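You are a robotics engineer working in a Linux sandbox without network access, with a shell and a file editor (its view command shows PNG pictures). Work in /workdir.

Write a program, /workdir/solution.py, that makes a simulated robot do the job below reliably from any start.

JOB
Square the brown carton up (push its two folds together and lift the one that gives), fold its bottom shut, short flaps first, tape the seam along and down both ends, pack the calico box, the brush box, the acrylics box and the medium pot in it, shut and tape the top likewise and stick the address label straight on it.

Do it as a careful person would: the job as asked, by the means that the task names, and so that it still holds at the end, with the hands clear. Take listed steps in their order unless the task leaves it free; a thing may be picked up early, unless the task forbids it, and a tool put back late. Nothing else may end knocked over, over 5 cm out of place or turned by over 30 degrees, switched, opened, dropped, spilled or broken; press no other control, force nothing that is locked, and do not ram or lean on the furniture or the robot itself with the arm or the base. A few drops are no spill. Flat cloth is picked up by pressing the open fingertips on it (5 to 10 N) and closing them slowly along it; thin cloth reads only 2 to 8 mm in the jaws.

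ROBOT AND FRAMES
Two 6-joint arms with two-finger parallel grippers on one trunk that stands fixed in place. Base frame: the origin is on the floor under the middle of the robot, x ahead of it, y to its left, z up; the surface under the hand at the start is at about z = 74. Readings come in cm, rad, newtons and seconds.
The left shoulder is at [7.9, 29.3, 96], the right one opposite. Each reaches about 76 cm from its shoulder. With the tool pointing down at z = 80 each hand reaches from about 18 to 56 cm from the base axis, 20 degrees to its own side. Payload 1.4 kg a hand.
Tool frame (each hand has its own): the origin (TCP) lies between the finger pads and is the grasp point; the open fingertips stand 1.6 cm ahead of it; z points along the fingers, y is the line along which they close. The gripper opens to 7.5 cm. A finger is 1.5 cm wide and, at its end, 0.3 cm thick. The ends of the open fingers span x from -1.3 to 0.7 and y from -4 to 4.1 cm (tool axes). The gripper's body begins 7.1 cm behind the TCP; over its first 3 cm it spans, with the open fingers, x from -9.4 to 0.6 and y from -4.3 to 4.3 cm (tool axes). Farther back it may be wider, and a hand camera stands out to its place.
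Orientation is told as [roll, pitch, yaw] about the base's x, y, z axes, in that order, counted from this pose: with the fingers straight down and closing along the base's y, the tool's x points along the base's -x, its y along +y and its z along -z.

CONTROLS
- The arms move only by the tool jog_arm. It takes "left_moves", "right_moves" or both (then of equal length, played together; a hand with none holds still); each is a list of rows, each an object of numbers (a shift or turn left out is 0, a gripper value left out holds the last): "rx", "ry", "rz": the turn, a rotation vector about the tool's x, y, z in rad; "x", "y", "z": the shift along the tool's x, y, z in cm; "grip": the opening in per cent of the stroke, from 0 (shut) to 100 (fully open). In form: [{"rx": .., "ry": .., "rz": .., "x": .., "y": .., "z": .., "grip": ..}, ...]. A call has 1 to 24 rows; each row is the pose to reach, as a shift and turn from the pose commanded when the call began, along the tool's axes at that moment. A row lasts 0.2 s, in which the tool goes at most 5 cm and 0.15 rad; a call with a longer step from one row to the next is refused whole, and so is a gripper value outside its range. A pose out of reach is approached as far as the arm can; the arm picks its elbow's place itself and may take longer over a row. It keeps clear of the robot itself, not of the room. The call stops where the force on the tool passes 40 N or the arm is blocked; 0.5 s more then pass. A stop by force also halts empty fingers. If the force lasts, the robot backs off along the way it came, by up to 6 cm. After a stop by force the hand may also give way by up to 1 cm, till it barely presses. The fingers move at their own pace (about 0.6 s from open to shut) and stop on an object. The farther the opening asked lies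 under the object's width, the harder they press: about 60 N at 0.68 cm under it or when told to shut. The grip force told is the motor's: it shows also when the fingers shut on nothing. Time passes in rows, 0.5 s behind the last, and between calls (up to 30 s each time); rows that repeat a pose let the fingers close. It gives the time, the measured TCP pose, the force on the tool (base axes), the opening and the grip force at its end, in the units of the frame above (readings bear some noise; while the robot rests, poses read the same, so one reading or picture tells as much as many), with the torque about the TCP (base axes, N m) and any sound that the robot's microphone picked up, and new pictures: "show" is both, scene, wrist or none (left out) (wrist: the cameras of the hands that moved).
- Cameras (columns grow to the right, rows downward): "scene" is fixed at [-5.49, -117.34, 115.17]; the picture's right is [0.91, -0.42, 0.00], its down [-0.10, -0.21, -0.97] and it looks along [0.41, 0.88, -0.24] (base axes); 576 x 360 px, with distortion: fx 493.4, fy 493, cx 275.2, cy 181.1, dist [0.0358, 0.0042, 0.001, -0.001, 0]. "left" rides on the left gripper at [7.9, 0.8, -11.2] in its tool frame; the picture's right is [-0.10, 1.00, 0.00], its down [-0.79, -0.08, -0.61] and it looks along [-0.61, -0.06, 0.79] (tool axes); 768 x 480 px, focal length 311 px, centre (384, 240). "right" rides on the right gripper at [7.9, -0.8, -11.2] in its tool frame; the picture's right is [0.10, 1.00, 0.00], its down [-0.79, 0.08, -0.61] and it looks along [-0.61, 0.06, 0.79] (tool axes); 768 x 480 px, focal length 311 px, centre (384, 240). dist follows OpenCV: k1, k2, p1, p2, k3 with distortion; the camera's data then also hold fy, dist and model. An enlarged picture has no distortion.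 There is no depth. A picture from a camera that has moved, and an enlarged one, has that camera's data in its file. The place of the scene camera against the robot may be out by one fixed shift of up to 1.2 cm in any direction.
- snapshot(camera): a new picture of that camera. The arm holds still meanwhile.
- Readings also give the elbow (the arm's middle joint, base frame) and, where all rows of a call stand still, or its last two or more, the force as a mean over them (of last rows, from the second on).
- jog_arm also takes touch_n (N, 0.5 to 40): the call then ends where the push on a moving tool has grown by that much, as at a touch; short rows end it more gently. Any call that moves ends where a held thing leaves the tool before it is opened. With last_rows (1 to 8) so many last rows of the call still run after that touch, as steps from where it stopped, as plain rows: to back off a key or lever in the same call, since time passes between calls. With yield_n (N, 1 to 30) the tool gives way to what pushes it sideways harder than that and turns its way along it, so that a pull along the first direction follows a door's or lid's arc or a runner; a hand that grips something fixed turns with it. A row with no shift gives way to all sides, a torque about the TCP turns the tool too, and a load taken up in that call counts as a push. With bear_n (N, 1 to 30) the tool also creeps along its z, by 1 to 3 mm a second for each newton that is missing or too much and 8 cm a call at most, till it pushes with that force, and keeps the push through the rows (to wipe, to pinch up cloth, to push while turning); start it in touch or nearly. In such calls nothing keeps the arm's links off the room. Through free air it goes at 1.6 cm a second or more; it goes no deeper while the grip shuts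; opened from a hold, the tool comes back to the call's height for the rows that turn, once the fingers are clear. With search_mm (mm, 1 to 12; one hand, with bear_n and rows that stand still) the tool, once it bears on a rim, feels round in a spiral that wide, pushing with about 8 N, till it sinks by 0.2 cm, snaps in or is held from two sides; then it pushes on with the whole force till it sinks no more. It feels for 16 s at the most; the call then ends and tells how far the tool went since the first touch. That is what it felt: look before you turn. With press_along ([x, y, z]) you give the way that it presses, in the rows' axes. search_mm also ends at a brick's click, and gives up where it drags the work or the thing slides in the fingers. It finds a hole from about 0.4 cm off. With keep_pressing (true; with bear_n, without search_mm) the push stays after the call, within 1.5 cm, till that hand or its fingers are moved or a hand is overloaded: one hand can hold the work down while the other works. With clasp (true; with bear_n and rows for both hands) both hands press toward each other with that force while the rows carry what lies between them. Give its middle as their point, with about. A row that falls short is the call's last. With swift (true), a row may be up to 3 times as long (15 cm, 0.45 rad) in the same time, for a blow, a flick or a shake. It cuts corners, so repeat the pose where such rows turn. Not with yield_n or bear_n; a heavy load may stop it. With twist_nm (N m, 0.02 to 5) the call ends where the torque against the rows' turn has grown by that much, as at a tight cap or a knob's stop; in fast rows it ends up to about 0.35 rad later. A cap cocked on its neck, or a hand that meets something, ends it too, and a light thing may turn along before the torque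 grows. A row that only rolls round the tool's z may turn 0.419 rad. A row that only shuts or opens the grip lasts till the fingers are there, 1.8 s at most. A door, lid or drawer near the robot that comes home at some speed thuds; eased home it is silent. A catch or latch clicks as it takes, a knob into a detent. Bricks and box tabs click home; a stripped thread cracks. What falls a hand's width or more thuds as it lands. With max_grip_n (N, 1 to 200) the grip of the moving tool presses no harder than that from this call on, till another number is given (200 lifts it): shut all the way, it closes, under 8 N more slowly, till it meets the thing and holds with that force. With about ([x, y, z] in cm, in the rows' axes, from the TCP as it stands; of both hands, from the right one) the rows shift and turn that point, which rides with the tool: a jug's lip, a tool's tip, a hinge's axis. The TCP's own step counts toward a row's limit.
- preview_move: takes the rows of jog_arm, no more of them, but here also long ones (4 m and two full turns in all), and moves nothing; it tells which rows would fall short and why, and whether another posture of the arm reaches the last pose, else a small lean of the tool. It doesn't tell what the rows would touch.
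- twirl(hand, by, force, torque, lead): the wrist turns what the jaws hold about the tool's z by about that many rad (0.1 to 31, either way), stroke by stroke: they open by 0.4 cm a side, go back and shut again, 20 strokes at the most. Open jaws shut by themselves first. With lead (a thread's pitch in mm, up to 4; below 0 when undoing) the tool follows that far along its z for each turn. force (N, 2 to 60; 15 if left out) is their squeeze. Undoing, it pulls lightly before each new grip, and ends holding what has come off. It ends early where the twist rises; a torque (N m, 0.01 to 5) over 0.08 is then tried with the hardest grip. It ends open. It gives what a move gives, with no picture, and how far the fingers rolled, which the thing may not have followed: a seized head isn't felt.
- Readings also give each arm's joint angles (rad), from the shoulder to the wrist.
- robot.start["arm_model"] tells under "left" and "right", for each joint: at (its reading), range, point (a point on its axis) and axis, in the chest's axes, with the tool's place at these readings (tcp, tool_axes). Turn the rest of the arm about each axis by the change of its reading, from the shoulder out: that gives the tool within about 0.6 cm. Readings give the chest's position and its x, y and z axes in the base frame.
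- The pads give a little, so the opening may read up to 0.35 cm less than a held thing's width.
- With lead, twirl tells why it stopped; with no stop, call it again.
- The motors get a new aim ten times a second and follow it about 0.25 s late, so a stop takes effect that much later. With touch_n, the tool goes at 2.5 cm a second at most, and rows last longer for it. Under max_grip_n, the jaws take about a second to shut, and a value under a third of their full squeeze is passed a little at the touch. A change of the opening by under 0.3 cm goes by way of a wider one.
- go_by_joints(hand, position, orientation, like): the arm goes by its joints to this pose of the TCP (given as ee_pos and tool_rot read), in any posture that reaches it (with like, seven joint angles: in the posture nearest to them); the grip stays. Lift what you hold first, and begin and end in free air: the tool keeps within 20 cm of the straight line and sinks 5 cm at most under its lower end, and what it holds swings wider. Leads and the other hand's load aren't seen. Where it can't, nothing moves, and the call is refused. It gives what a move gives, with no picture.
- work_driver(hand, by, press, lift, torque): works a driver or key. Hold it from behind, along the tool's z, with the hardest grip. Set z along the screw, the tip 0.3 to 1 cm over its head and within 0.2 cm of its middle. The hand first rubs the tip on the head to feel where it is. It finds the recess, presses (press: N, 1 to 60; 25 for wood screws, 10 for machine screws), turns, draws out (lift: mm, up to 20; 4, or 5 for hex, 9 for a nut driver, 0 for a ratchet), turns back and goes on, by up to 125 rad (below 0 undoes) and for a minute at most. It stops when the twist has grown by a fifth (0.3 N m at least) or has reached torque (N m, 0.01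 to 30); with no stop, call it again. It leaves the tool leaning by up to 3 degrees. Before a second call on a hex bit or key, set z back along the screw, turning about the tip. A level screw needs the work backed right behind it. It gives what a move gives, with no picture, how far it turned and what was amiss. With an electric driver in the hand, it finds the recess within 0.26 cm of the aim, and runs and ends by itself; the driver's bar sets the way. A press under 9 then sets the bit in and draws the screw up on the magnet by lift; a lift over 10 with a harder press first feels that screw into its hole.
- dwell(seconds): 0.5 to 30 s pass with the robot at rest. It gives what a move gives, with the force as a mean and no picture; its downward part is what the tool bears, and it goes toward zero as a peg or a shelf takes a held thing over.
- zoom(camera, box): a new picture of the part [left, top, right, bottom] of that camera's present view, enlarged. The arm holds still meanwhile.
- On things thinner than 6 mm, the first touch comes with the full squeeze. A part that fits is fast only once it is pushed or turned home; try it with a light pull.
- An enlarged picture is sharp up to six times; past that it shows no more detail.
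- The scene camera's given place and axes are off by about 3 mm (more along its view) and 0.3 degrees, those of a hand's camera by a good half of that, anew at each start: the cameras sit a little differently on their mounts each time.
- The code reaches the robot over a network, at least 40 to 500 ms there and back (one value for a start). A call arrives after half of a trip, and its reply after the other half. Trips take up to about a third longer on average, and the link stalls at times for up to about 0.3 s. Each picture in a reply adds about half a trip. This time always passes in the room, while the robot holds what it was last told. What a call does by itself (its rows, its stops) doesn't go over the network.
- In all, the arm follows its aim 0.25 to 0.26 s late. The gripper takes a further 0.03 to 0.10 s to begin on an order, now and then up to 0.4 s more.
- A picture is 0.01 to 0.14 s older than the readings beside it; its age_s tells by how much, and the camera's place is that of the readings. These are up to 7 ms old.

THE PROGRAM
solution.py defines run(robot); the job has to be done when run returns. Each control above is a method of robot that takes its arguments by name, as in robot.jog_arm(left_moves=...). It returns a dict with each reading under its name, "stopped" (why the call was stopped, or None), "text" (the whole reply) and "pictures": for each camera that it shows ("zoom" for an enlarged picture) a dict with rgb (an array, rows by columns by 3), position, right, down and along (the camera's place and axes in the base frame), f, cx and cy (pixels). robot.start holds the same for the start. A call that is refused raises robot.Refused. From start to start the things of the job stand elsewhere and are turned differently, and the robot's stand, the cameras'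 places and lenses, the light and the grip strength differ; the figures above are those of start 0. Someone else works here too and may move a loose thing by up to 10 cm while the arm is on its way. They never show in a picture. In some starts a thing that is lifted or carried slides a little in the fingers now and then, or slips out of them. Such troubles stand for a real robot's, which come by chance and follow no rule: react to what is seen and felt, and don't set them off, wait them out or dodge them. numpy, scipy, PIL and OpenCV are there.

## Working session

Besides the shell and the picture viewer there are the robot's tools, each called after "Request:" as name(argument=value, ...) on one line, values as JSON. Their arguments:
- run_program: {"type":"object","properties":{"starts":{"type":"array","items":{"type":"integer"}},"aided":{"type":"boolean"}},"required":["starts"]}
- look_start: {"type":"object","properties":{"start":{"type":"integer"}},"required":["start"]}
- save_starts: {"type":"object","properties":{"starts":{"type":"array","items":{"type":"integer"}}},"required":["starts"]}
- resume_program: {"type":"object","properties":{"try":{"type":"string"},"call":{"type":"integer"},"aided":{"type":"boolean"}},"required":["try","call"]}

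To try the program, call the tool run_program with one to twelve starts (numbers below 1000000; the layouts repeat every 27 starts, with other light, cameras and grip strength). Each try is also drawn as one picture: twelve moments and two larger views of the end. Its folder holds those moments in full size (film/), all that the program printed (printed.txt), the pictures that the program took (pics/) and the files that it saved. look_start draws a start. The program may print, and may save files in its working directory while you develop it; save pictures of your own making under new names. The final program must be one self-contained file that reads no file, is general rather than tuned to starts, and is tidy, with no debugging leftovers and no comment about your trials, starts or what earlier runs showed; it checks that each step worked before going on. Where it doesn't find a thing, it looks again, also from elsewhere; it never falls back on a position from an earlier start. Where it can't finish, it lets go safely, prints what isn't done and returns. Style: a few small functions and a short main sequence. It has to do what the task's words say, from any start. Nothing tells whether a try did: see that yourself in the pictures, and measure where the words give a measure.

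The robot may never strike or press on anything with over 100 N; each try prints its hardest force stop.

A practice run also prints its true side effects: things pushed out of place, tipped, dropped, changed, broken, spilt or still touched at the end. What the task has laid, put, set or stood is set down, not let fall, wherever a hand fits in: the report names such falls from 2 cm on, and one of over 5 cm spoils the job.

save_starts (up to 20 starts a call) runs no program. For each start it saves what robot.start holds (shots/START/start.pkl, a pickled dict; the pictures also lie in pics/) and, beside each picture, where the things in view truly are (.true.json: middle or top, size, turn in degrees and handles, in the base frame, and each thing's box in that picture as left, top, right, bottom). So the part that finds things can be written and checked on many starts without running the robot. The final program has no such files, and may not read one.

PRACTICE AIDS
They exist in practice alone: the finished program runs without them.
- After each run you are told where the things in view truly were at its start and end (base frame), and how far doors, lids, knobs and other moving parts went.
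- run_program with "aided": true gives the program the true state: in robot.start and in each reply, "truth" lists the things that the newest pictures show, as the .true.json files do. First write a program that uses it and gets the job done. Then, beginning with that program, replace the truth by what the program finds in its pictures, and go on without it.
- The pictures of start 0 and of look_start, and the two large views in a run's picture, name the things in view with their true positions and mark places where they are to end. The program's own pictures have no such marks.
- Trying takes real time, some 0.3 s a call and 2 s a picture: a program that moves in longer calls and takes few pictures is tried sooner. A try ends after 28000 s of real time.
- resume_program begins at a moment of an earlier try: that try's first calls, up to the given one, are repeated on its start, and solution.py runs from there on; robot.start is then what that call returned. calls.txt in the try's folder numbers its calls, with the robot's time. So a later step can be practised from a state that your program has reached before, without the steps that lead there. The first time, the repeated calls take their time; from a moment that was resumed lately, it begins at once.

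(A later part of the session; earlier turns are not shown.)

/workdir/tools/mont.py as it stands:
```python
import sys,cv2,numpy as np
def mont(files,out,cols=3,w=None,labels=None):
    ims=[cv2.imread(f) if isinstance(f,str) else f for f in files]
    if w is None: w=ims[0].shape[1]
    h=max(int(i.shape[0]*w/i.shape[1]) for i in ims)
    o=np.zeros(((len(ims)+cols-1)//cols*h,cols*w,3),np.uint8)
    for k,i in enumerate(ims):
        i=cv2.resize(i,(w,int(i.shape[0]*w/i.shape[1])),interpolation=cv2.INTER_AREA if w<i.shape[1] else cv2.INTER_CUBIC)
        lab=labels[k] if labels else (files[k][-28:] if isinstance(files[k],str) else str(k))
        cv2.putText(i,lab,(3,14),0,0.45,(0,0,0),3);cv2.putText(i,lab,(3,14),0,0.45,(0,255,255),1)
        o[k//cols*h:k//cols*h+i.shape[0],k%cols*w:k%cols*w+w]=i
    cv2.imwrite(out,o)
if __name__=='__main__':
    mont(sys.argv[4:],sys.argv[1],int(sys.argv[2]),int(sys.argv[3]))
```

View /workdir/runs/108_start10/film.png

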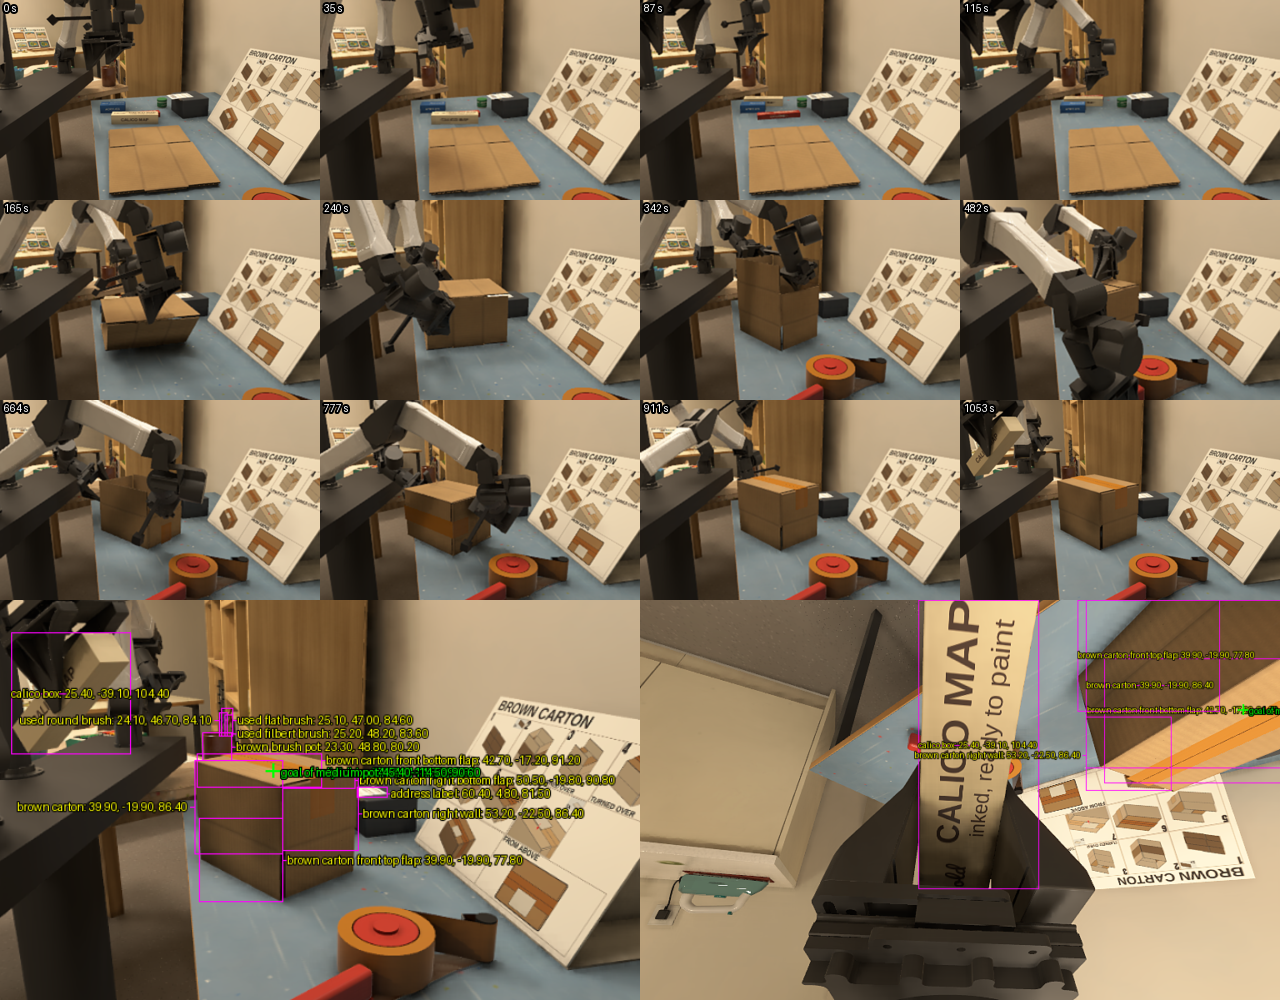

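```bash
cd /workdir && sed -n '/checkpoint bottom/,/Mishap/p' runs/108_start10/out.txt | cut -c1-170; echo; sed -n '/checkpoint bottom/,/checkpoint over/p' runs/108_start24/out.txt | cut -c1-170
```

```text
== checkpoint bottom at call 217, 624 s, real 564
[221] clasp l d.0,.5,.0 F7,-0,-0 r d.1,-.4,.2 F-7,0,0 | C-.1,.2 y1 W90 F 90 90 90 90
[223] down l d0,.5,.7 F8,-1,-2 r d-.1,.2,.8 F-5,1,-0 | C-.2,-1.7 y0 t125  W90
[227] find carton  s0.83 46.4,-14.0,-40.1,89.2  err -9.8,-11.5,-0.1,-0.8 
[232] clasp l d.2,.1,.3 F7,0,-0 r d-.1,-.7,-.3 F-7,-0,1 | C.0,-.3 y0 W90 F 90 ? 90 ?
[234] down l d.1,.4,.5 F9,-1,-2 r d-.3,-.8,.2 F-6,1,-0 | C-.6,-7.4 y-4 t3  W90
[238] find carton  s0.85 45.5,-14.8,-46.4,87.2  err 5.1,5.4,-.7,-2.9 
[243] clasp l d.3,.6,.3 F5,-0,1 r d.0,-1.0,-.4 F-6,1,-0 | C.1,-7.6 y1 
[245] down l d-.3,.2,-.1 F7,-0,-1 r d-.6,-.4,.1 F-5,0,-1 | C-.4,-6.5 y0 t5  W90 F 6 2 6 -0
[249] find carton  s0.84 46.1,-13.8,-42.9,87.6 -2,1,0,-6  90
[254] clasp l d.2,.2,.4 F7,0,-0 r d-.2,-.4,.1 F-6,-0,1 | C.0,-8.0 y1 W90
[256] down l d-.1,0,.0 F6,1,0 r d-.8,0,.4 F-5,-1,-1 | C-.3,-7.0 y1 t6  W90 F 9 2 9 -0
[260] find carton  s0.86 45.6,-14.4,-42.2,87.4 -3,1,1,-1  90
[265] clasp l d.3,.3,.2 F6,-0,0 r d-.1,-.1,.3 F-6,0,0 | C.2,-7.8 y1 W90
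[267] down l d-.2,.3,.2 F9,-1,-1 r d-.9,-.1,.4 F-5,0,-1 | C-.5,-6.9 y-0 t6  W90 F 9 2 7 -0
[271] find carton  s0.85 45.9,-14.3,-43.7,87.5 -3,1,0,-3  90
[276] clasp l d.2,.4,.2 F6,-0,1 r d0,-.7,0 F-6,0,0 | C.1,-7.8 y1 W90
[278] down l d-.2,.2,.1 F7,0,-0 r d-.8,-.5,.2 F-5,0,-2 | C-.4,-7.0 y0 t6  W90 F 8 1 8 -0
[282] find carton  s0.86 45.7,-14.3,-43.4,87.5 -3,1,0,1  90
Mishap: the carton does not stand as it should.

== checkpoint bottom at call 341, 842 s, real 772
[345] clasp l d-.4,.5,.1 F8,-1,-0 r d.4,-.1,.6 F-7,0,-0 | C-.6,.4 y-3 
[347] down l d.1,-.2,.8 F8,-1,-1 r d.1,.0,.4 F-6,0,1 | C.1,-1.2 y6 t177  W91
[351] find carton  s0.95 45.1,-16.0,-35.4,87.6   
[356] clasp l d.0,.5,.2 F7,-0,-0 r d-.3,-.4,-.2 F-7,0,0 | C-.2,-.2 y-1 t180  
[358] down l d.0,-.2,.8 F8,-0,-1 r d-.1,-.1,.3 F-7,-1,-0 | C.1,-.7 y3 W91 F -0 -0 1 ?
[362] find carton  s0.90 45.3,-15.5,-39.1,89.3 5,2,3,1 err .0,.1,1.0,-1.7 91 F -0 -0 1 1
== checkpoint over at call 362, 904 s, real 820
```

```bash
cd /workdir && ls runs/108_start10/film runs/108_start10/v | tr '\n' ' ' | sed 's/[0-9]*_[a-z0-9_]*.pkl//g'; python3 tools/mont.py tmp/a.png 3 500 runs/108_start10/v/2{27,38,49,60,71,82}_fcar.jpg runs/108_start10/v/283_mishap_s.jpg runs/108_start10/film/*{08,09}*
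```

```text
runs/108_start10/film: 00_0s.png 01_35s.png 02_87s.png 03_115s.png 04_165s.png 05_240s.png 06_342s.png 07_482s.png 08_664s.png 09_777s.png 10_911s.png 11_1053s.png  runs/108_start10/v: 021_sv00.jpg  021_sv01.jpg  021_sv02.jpg  021_sv03.jpg  021_sv04.jpg  021_sv05.jpg  021_sv06.jpg  021_sv07.jpg  021_sv08.jpg  021_sv09.jpg  021_sv10.jpg  021_sv11.jpg  021_sv12.jpg  021_sv13.jpg  021_sv14.jpg  021_sv15.jpg  023_fcal.jpg  025_fcal.jpg  034_fcal.jpg  036_fbru.jpg  038_fbru.jpg  048_fbru.jpg  050_fcar.jpg  057_fcar.jpg  065_fcar.jpg  077_fcar.jpg  088_fcar.jpg  090_ftap.jpg  094_ftap.jpg  097_ftap.jpg  109_ftap.jpg  126_fcar.jpg  135_fcar.jpg  147_fcar.jpg  152_fcar.jpg  154_ftap.jpg  156_ftap.jpg  162_ftap.jpg  198_down_s.jpg  211_fcar.jpg  214_end.jpg  217_end.jpg  227_fcar.jpg  238_fcar.jpg  249_fcar.jpg  260_fcar.jpg  271_fcar.jpg  282_fcar.jpg  283_mishap_s.jpg  289_fcar.jpg  299_fcar.jpg  301_fcal.jpg  304_fcal.jpg  313_fcar.jpg  317_mishap_s.jpg  374_fcar.jpg  376_fcal.jpg  378_fcal.jpg  399_mishap_s.jpg  
```

View /workdir/tmp/a.png

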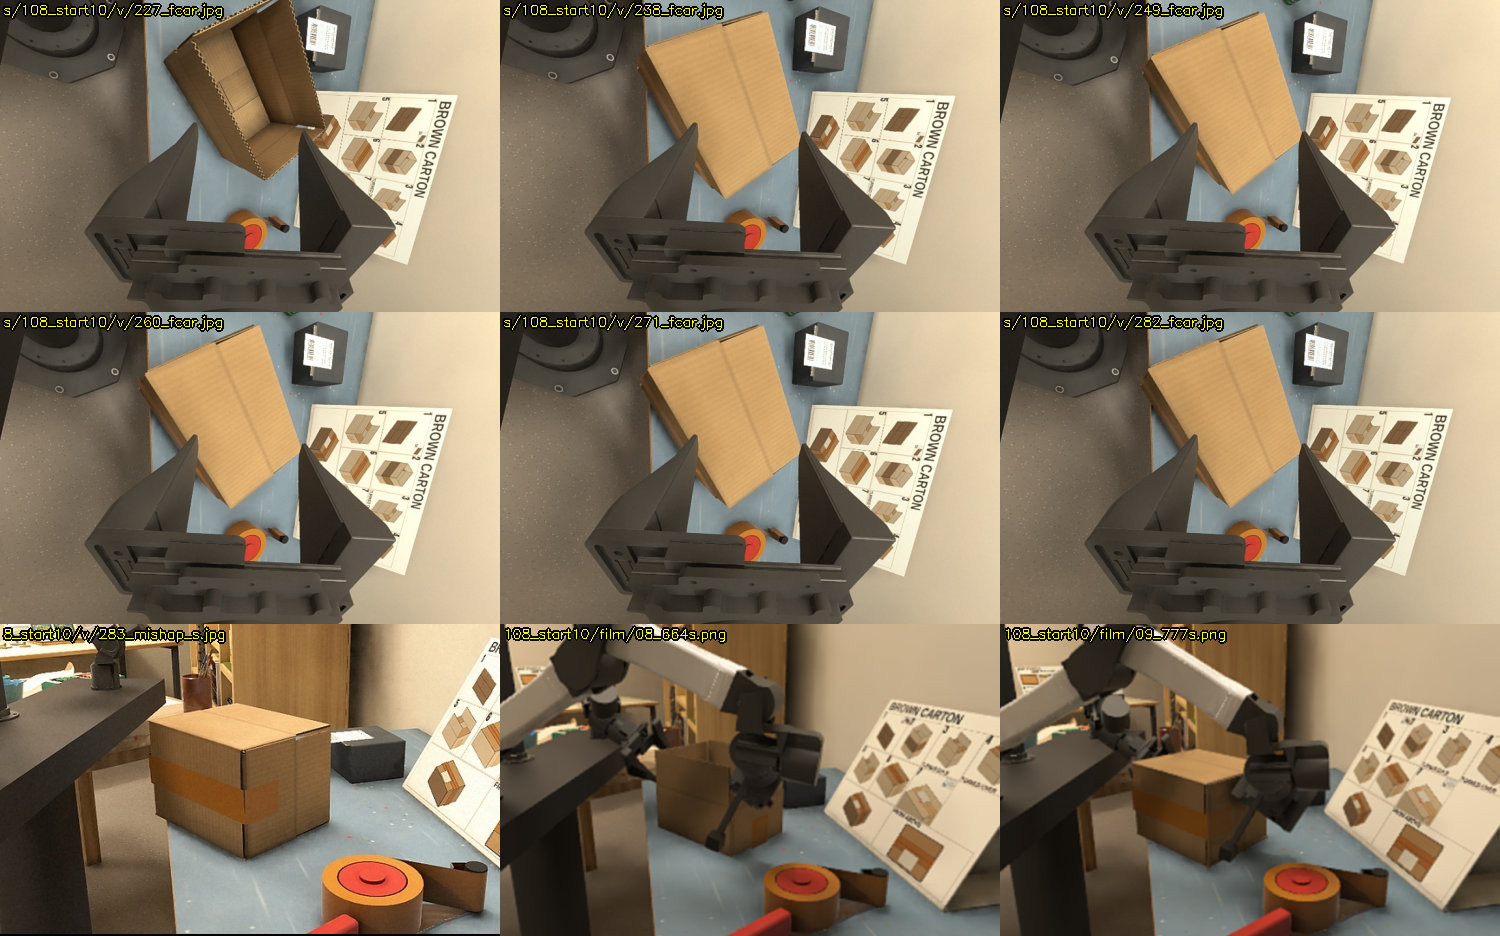

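```bash
cd /workdir && cat tools/body.py tools/env.py tools/dry.py; grep -n -B12 '^tape 0,0' runs/108_start16/out.txt | cut -c1-150 | head -5; sed -n '/checkpoint fold1/,/^Mishap/p' runs/108_start16/out.txt | cut -c1-150; python3 tools/mont.py tmp/a.png 3 520 runs/108_start16/v/{174,247,318}_fcar.jpg runs/108_start24/v/{255,335,196}_fcar.jpg; ls runs/108_start16/v/*fcar.jpg runs/108_start24/v/*fcar.jpg | sed 's/.*v\///' | tr '\n' ' '
```

```text
# boxes (frame index, lo, hi) of the arm; frames: 0 J1,1 upper,2 fore,3 J4,4 J5,5 J6,6 tool
def frames_of(hand,q):
    s=1 if hand=='right' else -1; d=np.degrees(q)
    links=[shift(6,-30*s,96)@turn('z',s*d[0]),shift(2)@turn('y',d[1]),shift(z=26.4)@turn('y',d[2]),shift(-6,0,24.5)@turn('y',d[3]),shift(z=7.4)@turn('x',s*(d[4]-90)),turn('z',s*d[5]),shift(4.4,0,16.63)]
    return list(itertools.accumulate(links,np.matmul))
def corners(lo,hi): return np.array([[a,b,c] for a in(lo[0],hi[0]) for b in(lo[1],hi[1]) for c in(lo[2],hi[2])],float)
def cyl(axis,c,r,a,b):
    o=[]
    for t in np.arange(10)*np.pi/5:
        for e in(a,b):
            p=np.array(c,float); p[axis]=e; p[(axis+1)%3]+=r*np.cos(t); p[(axis+2)%3]+=r*np.sin(t); o.append(p)
    return np.array(o)
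def tool_parts(hand,w):
    s=1 if hand=='left' else -1; h=w/2
    tipp=np.r_[corners((-1.0,h,1.7),(0.6,h+.3,1.7)),corners((-2.9,h,-2),(0.6,h+.8,-2))]
    base=np.r_[corners((-2.9,h,-2),(0.6,h+.8,-2)),corners((-9.2,h,-7.1),(0.6,h+2.1,-6.3))]
    return dict(tipA=tipp,tipB=tipp*[1,-1,1],finA=base,finB=base*[1,-1,1],body=corners((-9.4,-4.4,-10),(0.6,4.4,-7.1)),motor=cyl(2,(-4.4,0,0),2.95,-19.5,-10),
      cam=corners((7.1,0.8*s-1.1,-12.9),(9.6,0.8*s+1.1,-10.4)),stalk=corners((-2,0.4*s-.8,-12),(8,0.4*s+.8,-11)))
def parts(hand,q,w):
    f=frames_of(hand,q)
    P=dict(upper=apply(f[1],corners((-3.2,-4,-3),(3.2,4,29.5))),fore=apply(f[2],corners((-8.6,-2.8,2),(-3.4,2.8,22))),elbow=apply(f[2],corners((-8.6,-4,-3),(3,4,6))),
      j4=apply(f[3],cyl(1,(0,0,0),3.1,-3.6,3.6)),j5=apply(f[3],cyl(0,(0,0,7.4),3.1,-9,-3)),br=apply(f[3],corners((-7,-3.5,-1),(0,3.5,5))))
    P.update({k:apply(f[6],v) for k,v in tool_parts(hand,w).items()}); return P
def draw_parts(im,v,P,col=(0,255,0)):
    for p in P.values(): cv2.polylines(im,[cv2.convexHull(v.project(p).astype(np.int32))],True,col,1,cv2.LINE_AA)
import glob,os,pickle,sys,json
os.environ['OPENBLAS_NUM_THREADS']='1'
for f in sorted(glob.glob('/workdir/src/[a-y]_*.py')): exec(compile(open(f).read(),f,'exec'))
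np.set_printoptions(precision=2,suppress=True,linewidth=220)
sys.path.insert(0,'/workdir/tools')
from mont import mont
def load(f):
    d=pickle.load(open(f,'rb')); v=View.__new__(View); v.__dict__.update(d)
    v.rgb=cv2.imdecode(d['rgb'],1); v.free=cv2.imdecode(d['free'],0); v.name=f; return v
def start(s): return pickle.load(open(f'/workdir/shots/{s}/start.pkl','rb'))
def truth0(s):
    T={}
    for c in ['scene','left','right']:
        for t in json.load(open(f'/workdir/shots/{s}/pics/000_{c}.true.json'))['things']: T[t['name'].replace('brown carton ','')]=t
    return T
def draw_box(im,v,T,size,col=(0,255,0),k=1):
    P=np.array([[a,b,c] for a in(-1,1) for b in(-1,1) for c in(-1,1)])*np.array(size)/2; uv=((v.project(apply(T,P))+.5)*k-.5)
    for i in range(8):
        for b in(1,2,4):
            if not i&b: cv2.line(im,tuple((uv[i]*16).astype(int).tolist()),tuple((uv[i|b]*16).astype(int).tolist()),col,1,cv2.LINE_AA,4)
def draw_line(im,v,P,col=(0,255,0),closed=False,k=1):
    cv2.polylines(im,[(((v.project(P)+.5)*k-.5)*16).astype(np.int32)],closed,col,1,cv2.LINE_AA,4)

def survey_views(d):
    V=[load(f) for f in sorted(glob.glob(d+'/v/*_sv*.pkl'))]
    for v in V: v.grey=np.median(V[HANDS.index(v.hand)].rgb[380:450,250:500],axis=(0,1))
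    return V,pickle.load(open(d+'/ck_cal.pkl','rb'))['truth']
# dry run of solution.py with an ideal robot from saved survey views: python3 tools/dry.py [run dirs]
import sys,pickle,os,glob,re
os.environ['OPENBLAS_NUM_THREADS']='1'
import numpy as np,cv2
dirs=[os.path.abspath(d if '/' in d else sorted(glob.glob(f'/workdir/runs/*_start{d}/v/*_sv15.pkl'))[-1].split('/v/')[0]) for d in sys.argv[1:] or ['0']]
_d='/workdir/tmp/dry/'+'_'.join(sys.argv[1:]).replace('/','');os.makedirs(_d,exist_ok=True);os.chdir(_d)
for d in dirs:
    open('out.txt','w').close()
    g={'__name__':'sol'};exec(compile(open('/workdir/solution.py').read().replace('np.arange(-9.5, -15, -0.8)','np.arange(-9.9, -12.4, -0.8)'),'/workdir/solution.py','exec'),g)
    c=dict(g)
    for f in('body','clash'): exec(open(f'/workdir/tools/{f}.py').read(),c)
    G=g['G']; G['dry']=True; resumed=g['RESUME'] and len(sys.argv)==1
    ck=pickle.load(open(sorted(glob.glob(g['RESUME']))[0] if resumed else d+'/ck_cal.pkl','rb'))
    if not resumed: g['RESUME']=None
    def survey(rig):
        V=[]
        for f in sorted(glob.glob(d+'/v/*_sv*.pkl')):
            e=pickle.load(open(f,'rb')); v=g['View'].__new__(g['View']); v.__dict__.update(e); v.rgb=cv2.imdecode(e['rgb'],1); v.free=cv2.imdecode(e['free'],0); v.grey=rig.arms[v.hand].grey; V.append(v)
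        for h,a in rig.arms.items(): a.__dict__.update(ck['arms'][h])
        return V
    g['survey']=survey; g['checkpoint']=lambda n:None; g['keep']=g['shot']=lambda *a,**k:None
    _b={}
    def env():
        b=G['S'].get('bench'); B={}
        for th in b.things if b else []:
            if th.name=='carton':
                for i,s in enumerate(th.shape(th.values)): B[f'carton{i}']=(c['Cvx'](s),np.eye(4))
            else:
                for i,s in enumerate(th.bulk()):
                    k=th.name[:5]+str(i)
                    if k not in _b: _b[k]=c['Cvx'](s if k=='addre0' else np.r_[s,s*[1,1,0]])
                    B[k]=(_b[k],th.pose)
        return B
    class Fake:
        class Refused(Exception): pass
        def __init__(s):
            s.start=dict(ck['start']);s.start.pop('truth',None);s.a={h:g['Arm'](h,s.start) for h in g['HANDS']};s.q={h:ck['arms'][h]['sent'] for h in s.a};s.w={h:ck['arms'][h]['width'] for h in s.a};s.t=0
        def jog_arm(s,**k):
            r=dict(s.start,text='',stopped=None); Q={}; arms=G['rig'].arms
            for h,a in s.a.items():
                T=a.fk(s.q[h]);worst=9;A=arms[h];Q[h]=[]; w0=s.w[h]
                for m in k.get(h+'_moves',[]):
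                    s.q[h],room=a.ik(T@g['pose']([m['x'],m['y'],m['z']],g['matrix']([m['rx'],m['ry'],m['rz']])));s.w[h]=m.get('grip',s.w[h]/.075)*.075
                lag=A.lead*g['FRICTION']/(g['FRICTION']+g['PLAY'])+A.strain(A.goal)
                if h+'_moves' in k:
                    import inspect
                    T,P,X=A.chain(s.q[h]-lag); F=np.linalg.norm(np.linalg.solve(np.c_[np.cross(X,T[:3,3]-P),X],lag*g['STIFFNESS'])[:3]); e=g['gap'](T,A.fk(s.q[h]))[0]
                    if e-.38*F>3.9: g['print']('  ','>'.join(f[3] for f in inspect.stack()[5:9][::-1] if f[3] not in('run','experiment','<lambda>','steps','move','run_joints','persevere','close_carton')),G['rec'].n,f'block{h[0]} {5+.38*F-e:.1f} F{F:.0f}')
                r[h+'_joint angles']=list(np.insert(s.q[h]-lag-A.bias,2,0));r[h+'_gripper_width']=max(s.w[h],.3)
            s.t+=.2*max(len(k.get(h+'_moves',[])) for h in s.a)+.8; r['time']=s.t
            return r
        def snapshot(s,camera): return dict(pictures=ck['start']['pictures'])
        def zoom(s,camera,box): return dict(pictures={'zoom':ck['start']['pictures']['scene']})
        def dwell(s,seconds): s.t+=seconds; return s.jog_arm()
    rj=g['Rig'].run_joints
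    def run_joints(rig,paths,grips=None,**k):
        import inspect
        E=env(); W={}; moving=inspect.stack()[1][3]=="move"; n=max(map(len,paths.values())); o=[]
        for h,p in paths.items():
            q=np.array([s[0] for s in p])-rig.arms[h].offset; x=np.maximum(g['LIMITS'][:,0]-q,q-g['LIMITS'][:,1]).max(0)
            if x.max()>0.005: o.append(f'limit {h} J{x.argmax()+1} {x.max():.2f}')
        for i in sorted(set(list(range(1,n,2))+[n-1])):
            B={}
            for h,a in rig.arms.items():
                w=np.atleast_1d((grips or {}).get(h,a.width)); w=np.interp(i/max(n-1,1),np.linspace(0,1,len(w)),w)
                B[h]=c['arm_bodies'](a,paths[h][i][0] if h in paths else a.goal,max(w,2*bool(a.load)),g['inv'](a.grasp) if a.load and a.load.name=='tape gun' else None)
            D={'LR':(c['nearest'](B['left'],B['right']),3.5)}
            for h in paths:
                D[h[0]+'E']=c['nearest'](B[h],{k:v for k,v in E.items() if not(k.startswith('tape') and (rig.arms[h].load or moving)) and not(rig.arms[h].load and k[:5]==rig.arms[h].load.name[:5]) and not(k.startswith('carton') and moving)},('tipA','tipB')),(3 if rig.arms[h].tip is not g['TIP'] and rig.arms[h].load else 0.6)
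                if moving and E: D[h[0]+'C']=c['nearest']({k:B[h][k] for k in('cam','stalk','body','motor')},{k:v for k,v in E.items() if k[:6]=='carton' and k[6:] not in('1','7')}),0.4
                D[h[0]+'T']=c['lowest'](B[h],('tipA','tipB','groll','groller','gplate','ghandle')),0.8; D[h[0]+'K']=c['nearest'](B[h],c['TRUNK'],('upper',)),2.5
            for key,(dd,lim) in D.items():
                if dd[0]<lim and (key not in W or dd<W[key][0]): W[key]=dd,i
        o+=[f'{key} {dd[0]:.1f} {dd[1]}-{dd[2]} @{i+1}/{n}' for key,(dd,i) in W.items()]
        if o: g['print']('  ','>'.join(f'{f[3]}' for f in inspect.stack()[1:5][::-1] if f[3] not in('run','experiment','<lambda>','steps','move')),G['rec'].n,'; '.join(o))
        return rj(rig,paths,grips,**k)
    g['Rig'].run_joints=run_joints
    mv=g['Rig'].move
    def move(rig,left=None,right=None,**k):
        import inspect
        for h,w in zip(g['HANDS'],(left,right)):
            if w is None: continue
            a=rig.arms[h]; e=np.max([g['gap'](T@g['shift'](*a.tip),a.fk(a.posture(T))@g['shift'](*a.tip)) for T,_ in a.stages(w)[1:]],axis=0)
            if e[0]>.1 or e[1]>8: f=inspect.stack()[1]; g['print'](f'   lean {f[3]}:{f[2]} {h} {e[0]:.1f}cm {e[1]:.0f}deg')
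        return mv(rig,left,right,**k)
    g['Rig'].move=move
    g['run'](Fake())
    print('## dry',d[-10:] if not resumed else 'resume')
    for l in open('out.txt').read().split('\n'):
        if l and not l.startswith(('[','inhand','tape ','   tip','label ')): print(l[:220])
69-[153] -10.5,1.7,42.0,-0.8,-7.5 r d.6,-.3,-.1 F-1,-0,-7 | C.1,.6 y-0 
70-[154] -13.5,1.6,47.0 r d0,-.2,-.7 F-1,-0,2 | C.1,.6 y-0 
71-[156] brace l d-.8,-.5,-.3 F-1,0,-11 | C.1,.6 y-0 
72-[157] -13.8,-1.4,47.0,0.0,0.0 r d-.2,-.1,-.4 F0,0,-0 | C.1,.6 y-0 
73-[158] -12.3,-1.4,47.0 r d-1.3,.6,-.1 F2,1,-1 | C.1,.6 y-0 
== checkpoint fold1 at call 121, 363 s, real 309
[123] find tape g  s0.87 57.4,-50.1,37.5   
[125] find tape g  s0.87 57.5,-50.4,35.9  err .1,-.2,-.1 
[131] find tape g FAILED s0.57 57.5,-50.4,35.9  err 0,-.2,-.1 
[135] 14.5,-5.0,8.0 r d-.2,-.6,-.7 F-0,0,1 | C.2,.4 y-0 
[136] 12.6,-5.0,5.0 r d.2,-.4,-.4 F-0,0,1 | C.2,.4 y-0 
[137] 12.7,-5.0,5.0,-5.0,0.0 r d.3,-.2,-.4 F-5,-0,1 | C.2,.4 y-0 W91 F 90 89 90 90
   [138] !! heard: rip, rip
[138] 13.0,-0.8,5.0,-5.0,0.0 r d.0,-.6,-.6 F-5,-1,1 | C.2,.4 y-0 
[139] 13.0,-0.4,5.0,-5.0,0.0 r d0,-.7,-.7 F-5,0,1 | C.2,.4 y-0 
[140] 13.0,2.4,2.0 r d-.3,-.4,-.4 F-0,-0,-0 | C.2,.4 y-0 W91 F 90 88 90 90
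[141] 9.6,2.3,.0,.0,.0 r d-.2,-.4,-.4 F0,0,0 | C.2,.4 y-0 
[142] 9.7,1.0,.0 r d.1,.1,.6 F-0,1,-1 | C.2,.4 y-0 W91 F 90 89 90 90
   [143] !! heard: rip
[143] 9.8,1.6,.0,-.3,-7.0 r d-.3,.1,0 F-0,0,-7 | C.1,.3 y-1 W91 F 90 90 90 90
   [144] !! heard: rip
[144] 5.7,1.5,10.0,-0.5,-7.0 r d.5,-.2,-.1 F-1,0,-6 | C.1,.3 y-1 
[145] 5.4,1.5,10.0,-0.5,-7.0 r d1.2,-.2,0 F-1,-0,-6 | C.1,.3 y-1 
   [146] !! heard: rip
[146] 4.8,1.5,10.0,-0.5,-7.0 r d.7,-.2,-.1 F-1,0,-7 | C.1,.3 y-1 
   [148] !! heard: rip
[148] -2.0,1.5,25.0,-0.8,-7.5 r d.2,-.3,.2 F-0,1,-8 | C.1,.5 y-0 
   [149] !! heard: snap
[149] -7.5,1.7,38.0,-0.8,-7.5 r d.8,-.3,.0 F-1,-1,-6 | C.1,.6 y-0 
[150] -8.0,1.7,38.0,-0.8,-7.5 r d1.0,-.3,0 F-1,-0,-7 | C.1,.6 y-0 
[151] -9.6,1.7,42.0,-0.8,-7.5 r d.9,-.3,0 F-2,-1,-6 | C.1,.6 y-0 
[152] -10.1,1.7,42.0,-0.8,-7.5 r d1.1,-.5,-.1 F-1,-0,-8 | C.1,.6 y-0 
[153] -10.5,1.7,42.0,-0.8,-7.5 r d.6,-.3,-.1 F-1,-0,-7 | C.1,.6 y-0 
[154] -13.5,1.6,47.0 r d0,-.2,-.7 F-1,-0,2 | C.1,.6 y-0 
[156] brace l d-.8,-.5,-.3 F-1,0,-11 | C.1,.6 y-0 
[157] -13.8,-1.4,47.0,0.0,0.0 r d-.2,-.1,-.4 F0,0,-0 | C.1,.6 y-0 
[158] -12.3,-1.4,47.0 r d-1.3,.6,-.1 F2,1,-1 | C.1,.6 y-0 
   [159] !! heard: rip
[159] -13.6,-1.4,47.0,6.0,0.0 r d.8,-.7,-.1 F4,-1,1 | C.6,.5 y1 
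[160] -12.9,-5.6,47.0,6.0,0.0 r d1.1,-.8,.2 F6,2,-2 | C1.9,.4 y3 
[162] -15.3,-5.0,28.0 r d-.3,-.8,-1.3 F-0,-0,0 | C1.9,.4 y3 
   [163] !! heard: snap
[166] 24.0,4.0,10.0 r d1.5,-.6,-.2 F-1,1,-1 | C2.1,.5 y2 
[175] find carton  s0.82 46.0,-16.8,-44.8,90.7 98,91,101,91 err -.1,-.4,-.4,-.6 91 F 90 90 90 90
tape 0,0,0,0,1,0,1,54,51,54,53,56,12,12,10,63,2,3
Mishap: the tape does not cover the seam and both ends.
023_fcar.jpg 029_fcar.jpg 037_fcar.jpg 049_fcar.jpg 060_fcar.jpg 095_fcar.jpg 104_fcar.jpg 116_fcar.jpg 121_fcar.jpg 175_fcar.jpg 188_fcar.jpg 196_fcar.jpg 247_fcar.jpg 261_fcar.jpg 269_fcar.jpg 318_fcar.jpg 066_fcar.jpg 083_fcar.jpg 090_fcar.jpg 098_fcar.jpg 110_fcar.jpg 119_fcar.jpg 130_fcar.jpg 170_fcar.jpg 179_fcar.jpg 191_fcar.jpg 196_fcar.jpg 198_fcar.jpg 255_fcar.jpg 269_fcar.jpg 277_fcar.jpg 279_fcar.jpg 335_fcar.jpg 351_fcar.jpg 362_fcar.jpg 376_fcar.jpg 395_fcar.jpg 428_fcar.jpg 446_fcar.jpg 459_fcar.jpg 467_fcar.jpg 486_fcar.jpg 495_fcar.jpg [ WARN:0@0.009] global loadsave.cpp:275 findDecoder imread_('runs/108_start16/v/174_fcar.jpg'): can't open/read file: check file path/integrity
Traceback (most recent call last):
  File "/workdir/tools/mont.py", line 14, in <module>
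    mont(sys.argv[4:],sys.argv[1],int(sys.argv[2]),int(sys.argv[3]))
    ~~~~^^^^^^^^^^^^^^^^^^^^^^^^^^^^^^^^^^^^^^^^^^^^^^^^^^^^^^^^^^^^
  File "/workdir/tools/mont.py", line 5, in mont
    h=max(int(i.shape[0]*w/i.shape[1]) for i in ims)
  File "/workdir/tools/mont.py", line 5, in <genexpr>
    h=max(int(i.shape[0]*w/i.shape[1]) for i in ims)
              ^^^^^^^
AttributeError: 'NoneType' object has no attribute 'shape'
```

View /workdir/tmp/a.png

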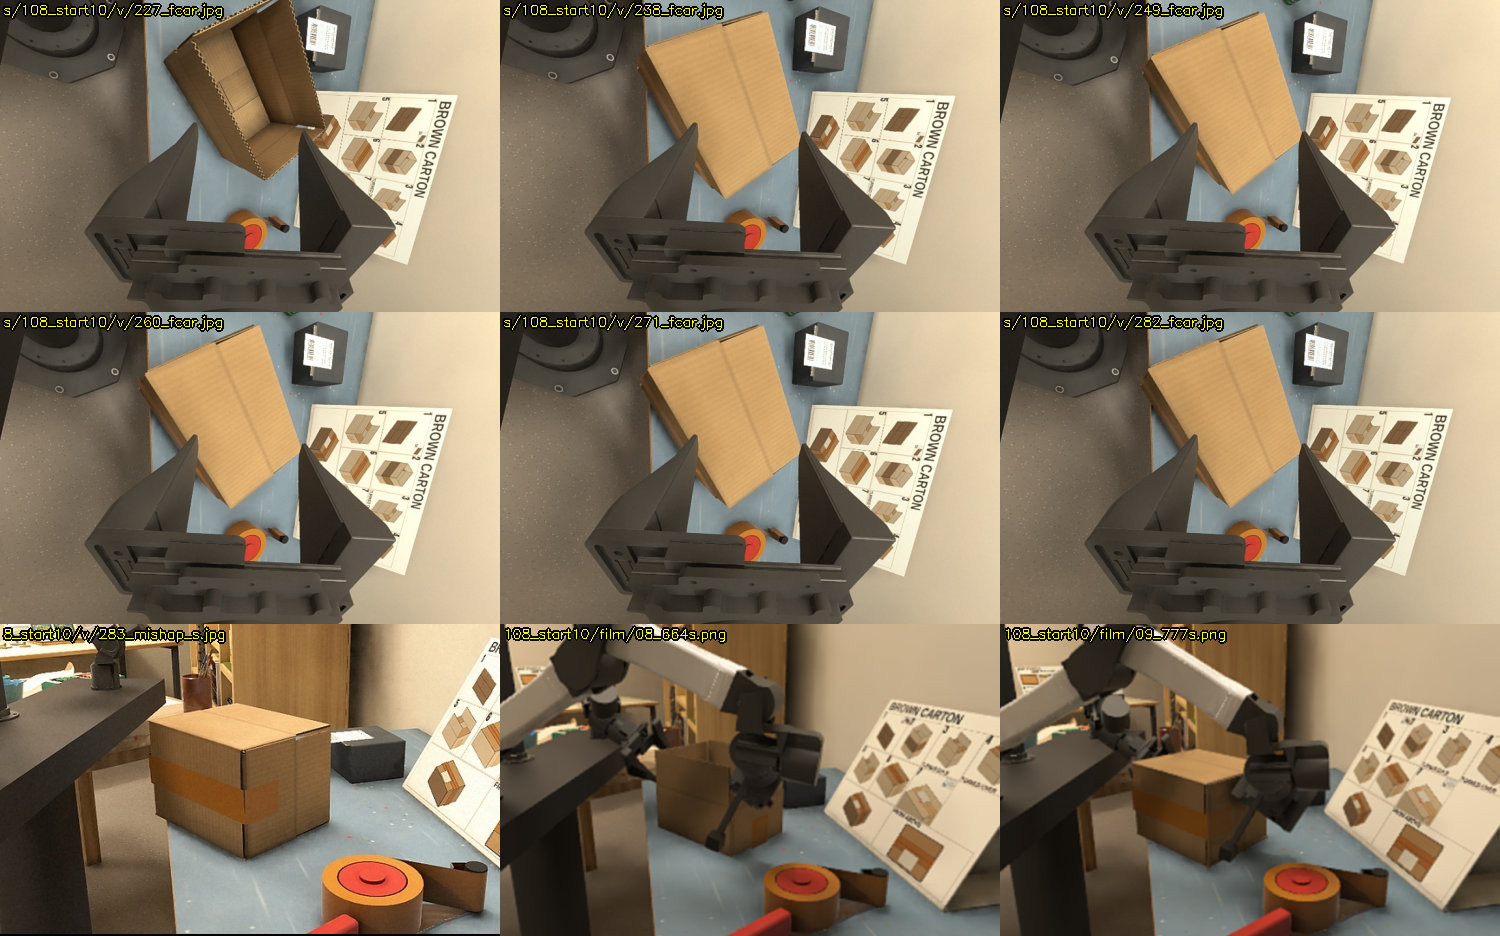

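```bash
cd /workdir && python3 tools/mont.py tmp/a.png 3 520 runs/108_start16/v/{175,247,318}_fcar.jpg runs/108_start24/v/{255,335,196}_fcar.jpg runs/108_start16/v/131_ftap.jpg runs/108_start10/v/162_ftap.jpg runs/108_start24/v/277_fcar.jpg && echo ok; cat tools/clash.py | head -40; grep -h 'find tape' runs/108_start{10,24,25}/out.txt | cut -c1-80 | head -30
```

```text
ok
from scipy.spatial import ConvexHull
class Cvx:
    def __init__(s,P,step=1.2):
        P=np.array(P,float); h=ConvexHull(P); s.eq=np.unique(h.equations.round(4),axis=0); pts=[P[h.vertices]]
        E={}
        for f,e in zip(h.simplices,h.equations):
            for a,b in((0,1),(1,2),(0,2)): E.setdefault(tuple(sorted((f[a],f[b]))),[]).append(e)
        for (a,b),e in E.items():
            if len(e)==2 and abs(e[0][:3]@e[1][:3])>0.999: continue
            n=int(np.linalg.norm(P[a]-P[b])/step); pts.append(np.linspace(P[a],P[b],n+2)[1:-1])
        s.pts=np.concatenate(pts); s.c=P.mean(0); s.r=np.linalg.norm(P-s.c,axis=1).max(); s.P=P
def cdist(A,TA,B,TB,cut=4):
    D=inv(TB)@TA
    d=np.linalg.norm(apply(D,A.c)-B.c)-A.r-B.r
    if d>cut: return d
    d=min((apply(D,A.pts)@B.eq[:,:3].T+B.eq[:,3]).max(1).min(),(apply(inv(D),B.pts)@A.eq[:,:3].T+A.eq[:,3]).max(1).min())
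    if 0<d<cut+1:
        a,b=apply(D,A.P)-B.c,B.P-B.c; M=np.r_[np.c_[a.T,-b.T],[np.r_[np.ones(len(a)),np.zeros(len(b))]*1e3],[np.r_[np.zeros(len(a)),np.ones(len(b))]*1e3]]
        d=nnls(M,np.array([0,0,0,1e3,1e3]),maxiter=500)[1]
    return d
from scipy.optimize import nnls
_c={}
LINKS=dict(upper=(1,corners((-3.2,-4,-3),(3.2,4,29.5))),fore=(2,corners((-8.6,-2.8,2),(-3.4,2.8,22))),elbow=(2,corners((-8.6,-4,-3),(3,4,6))),j4=(3,cyl(1,(0,0,0),3.1,-3.6,3.6)),j5=(3,cyl(0,(0,0,7.4),3.1,-9,-3)),br=(3,corners((-7,-3.5,-1),(0,3.5,5))))
LINKS={k:(i,Cvx(p)) for k,(i,p) in LINKS.items()}
GUNP={k:Cvx(p) for k,p in dict(ghandle=corners((-15.35,-2.8,1),(-3.4,-.6,4.8)),groll=cyl(2,(3.7,1,0),5.3,0,5.8),groller=cyl(2,(14.15,-5.05,0),1.2,0.2,5.3),gplate=np.array([[x,y,z] for x,y in((-3.8,2.8),(-3.8,-2.4),(14,-5.4),(12.5,-2.3)) for z in(0,.3)])).items()}
def arm_bodies(arm,q,w,held=None):
    f=[shift(*arm.drift)@a for a in frames_of(arm.hand,q)]; key=(arm.hand,round(w,1))
    if key not in _c: _c[key]={k:Cvx(p) for k,p in tool_parts(arm.hand,w).items()}
    B={k:(c,f[i]) for k,(i,c) in LINKS.items()}; B.update({k:(c,f[6]) for k,c in _c[key].items()})
    if held is not None: B.update({k:(c,f[6]@held) for k,c in GUNP.items()})
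    return B
TRUNK={'trunk':(Cvx(cyl(2,(0,0,0),6,60,135)),np.eye(4)),'beam':(Cvx(corners((-4,-36,80),(11,36,90))),np.eye(4))}
def nearest(A,B,skip=()):
    return min(((cdist(*a,*b),ka,kb) for ka,a in A.items() if ka not in skip for kb,b in B.items()),default=(99,'',''))
def lowest(A,skip=()): return min((apply(T,c.P)[:,2].min()-74,k,'table') for k,(c,T) in A.items() if k not in skip)
_W={}
def carton_bodies(K,up=(0,0),down=(0,0)):
    # K: centre of the walls, x along the length, z toward 'up' flaps; (short,long) angles
    B={}
    for n,a,half,wid in(('far',0,11.35,7.5),('lft',90,7.85,11),('near',180,11.35,7.5),('rgt',270,7.85,11)):
[90] find tape g  s0.87 70.3,-60.9,31.3  err -.6,0,.3 
[94] find tape g  s0.84 68.5,-57.5,-16.9  err -1.0,-.1,.1 
[97] find tape g  s0.92 67.5,-57.4,-18.1  err -2.0,.0,-1.1 
[109] find tape g  s0.84 57.5,-48.5,43.0  err -.6,.1,.0 
[154] find tape g  s0.84 57.6,-48.6,41.9   
[156] find tape g  s0.83 57.9,-48.9,41.7  err -.2,-.3,-1.3 
[162] find tape g  s0.66 58.1,-49.0,42.9  err -.2,-.2,.9 
[132] find tape g  s0.84 64.6,-58.8,28.2  err -.3,.4,1.2 
[136] find tape g  s0.89 63.6,-58.1,-0.4  err -.8,.2,-.4 
[139] find tape g  s0.88 64.0,-58.6,-0.5  err -.4,-.3,-.5 
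[151] find tape g  s0.76 57.5,-49.3,43.0  err -.6,.1,1.0 
[200] find tape g  s0.83 57.6,-49.3,43.1   
[202] find tape g  s0.80 57.8,-49.4,41.8  err -.3,0,-.2 
[208] find tape g  s0.80 57.8,-49.3,41.6  err -.4,.1,.6 
[272] find tape g  s0.82 57.4,-49.7,42.2  err -.4,-.2,.2 
[281] find tape g  s0.85 57.4,-49.3,42.8   
[283] find tape g  s0.79 57.7,-49.4,41.0  err -.1,.1,-1.0 
[289] find tape g  s0.81 57.8,-49.3,41.0  err -.3,.3,1.0 
[469] find tape g  s0.85 58.0,-49.5,40.6  err -.1,-.2,-.4 
[80] find tape g  s0.88 61.0,-49.9,20.0  err .0,.2,0 
[83] find tape g  s0.93 60.4,-50.7,19.2  err -.6,-.6,-.8 
[93] find tape g  s0.82 58.3,-49.0,42.2  err -.1,.3,.2 
[108] find tape g  s0.85 58.3,-48.9,42.0  err -.1,.4,0 
[154] find tape g  s0.86 58.5,-49.2,42.1   
[156] find tape g  s0.82 58.5,-49.3,41.2  err .1,0,-.8 
[162] find tape g  s0.68 58.8,-49.7,42.3  err -.1,0,1.3 
```

View /workdir/tmp/a.png

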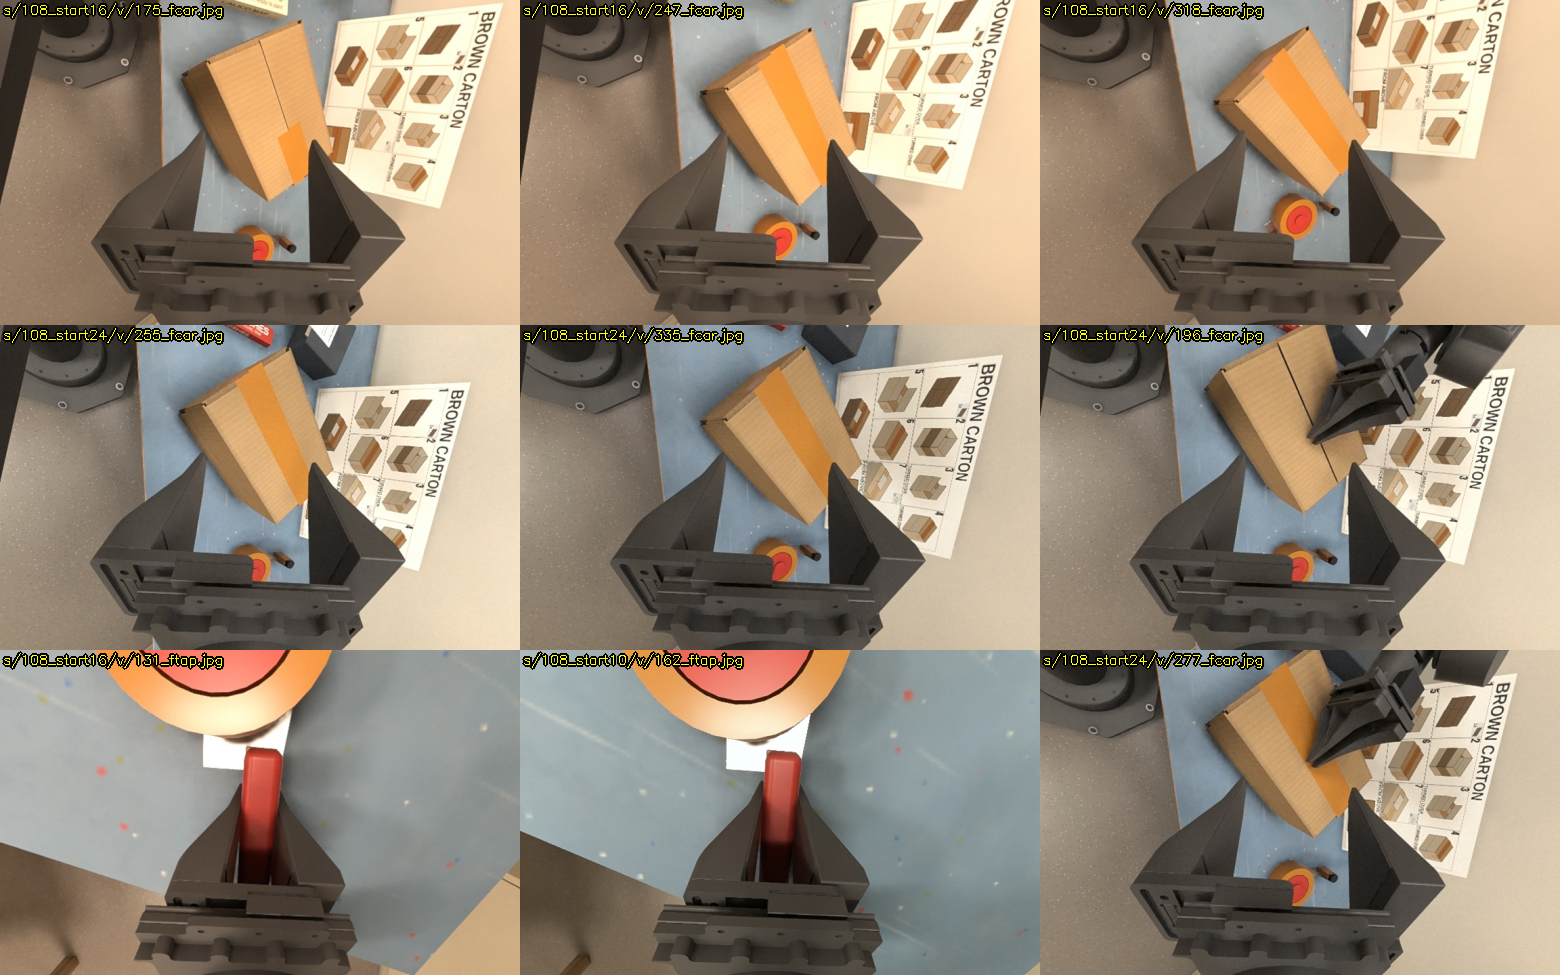

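```bash
cd /workdir && for f in runs/{07[5-9],08?,09?,10?}_start*/out.txt; do grep -A1 'heard.*snap' $f | grep -v '^--' | tr '\n' ' ' | sed 's/!! heard: //g; s/ r d[^|]*|//g; s/  */ /g' | cut -c1-220 | sed "s|^|${f:5:11} |"; done | grep snap
```

```text
075_start0/  [326] snap, rip, rip [326] 13.1,-0.8,5.0,-5.0,0.0 C.1,.0 y-1 W88 F 90 88 90 90 [349] rip, snap, rip [349] -13.4,-5.6,47.0,6.0,0.0 C.1,.0 y-1 [351] snap [351] -15.8,-5.0,28.0 C.1,.0 y-1 W87 F 90 90 90 90 
082_start10  [214] snap [214] -15.3,-5.0,28.0 C1.0,.0 y3 
087_start1/  [222] snap / stopped in row 13 (left hand): blocked (hand on something outside) [222] -14.1,-5.0,28.0 C1.4,.1 y1 t92 
092_start1/  [234] snap [234] -15.3,-5.0,28.0 C-.2,.5 y0 [480] snap, rip [480] -13.3,-5.9,47.0,6.0,0.0 t90 [482] snap [482] -15.7,-5.0,28.0 t90 
092_start10  [235] snap [235] -15.2,-5.0,28.0 C.9,0 y2 
093_start10  [229] snap [229] -14.7,-5.0,28.0 C2.1,-.3 y5 
093_start31  [217] snap [219] 24.0,4.0,10.0 t90 [433] snap, rip, rip [433] 12.8,-0.8,5.0,-5.0,0.0 t90 [459] rip, snap, rip [459] -13.4,-5.6,47.0,6.0,0.0 t90 [461] snap [461] -15.8,-5.0,28.0 t90 
103_start12  [229] snap [229] -14.9,-5.0,28.0 C1.5,-.1 y2 [464] snap, rip [464] 13.4,-0.8,5.0,-5.0,0.0 t90 [489] rip, snap, rip [489] -13.3,-5.6,47.0,6.0,0.0 t90 [491] snap [491] -15.7,-5.0,28.0 t90 
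103_start16  [248] snap, rip / stopped in row 4 (left hand): blocked (hand on something outside) [248] -13.9,-1.4,47.0,6.0,0.0 C.7,.2 y1 [252] snap [252] -15.3,-5.0,28.0 C1.6,.1 y2 
103_start24  [250] snap [252] 24.0,4.0,10.0 t90 W90 F 90 90 ? 90 
108_start10  [199] snap [199] -14.1,-5.0,28.0 C2.2,-.1 y4 
108_start16  [149] snap [149] -7.5,1.7,38.0,-0.8,-7.5 C.1,.6 y-0 [163] snap [166] 24.0,4.0,10.0 C2.1,.5 y2 [236] snap [238] 24.0,4.0,10.0 C3.6,.2 y6 W91 F 90 90 ? 90 [302] snap, rip [302] -13.6,-1.4,47.0,6.0,0.0 C1.0,.3 y2 [307] sna
108_start24  [244] snap [246] 24.0,4.0,10.0 C2.7,.4 y4 W91 F 90 90 ? 90 [324] snap [326] 24.0,4.0,10.0 C2.9,0 y4 
108_start25  [199] snap [199] -15.4,-5.0,28.0 C1.0,.2 y1 
```

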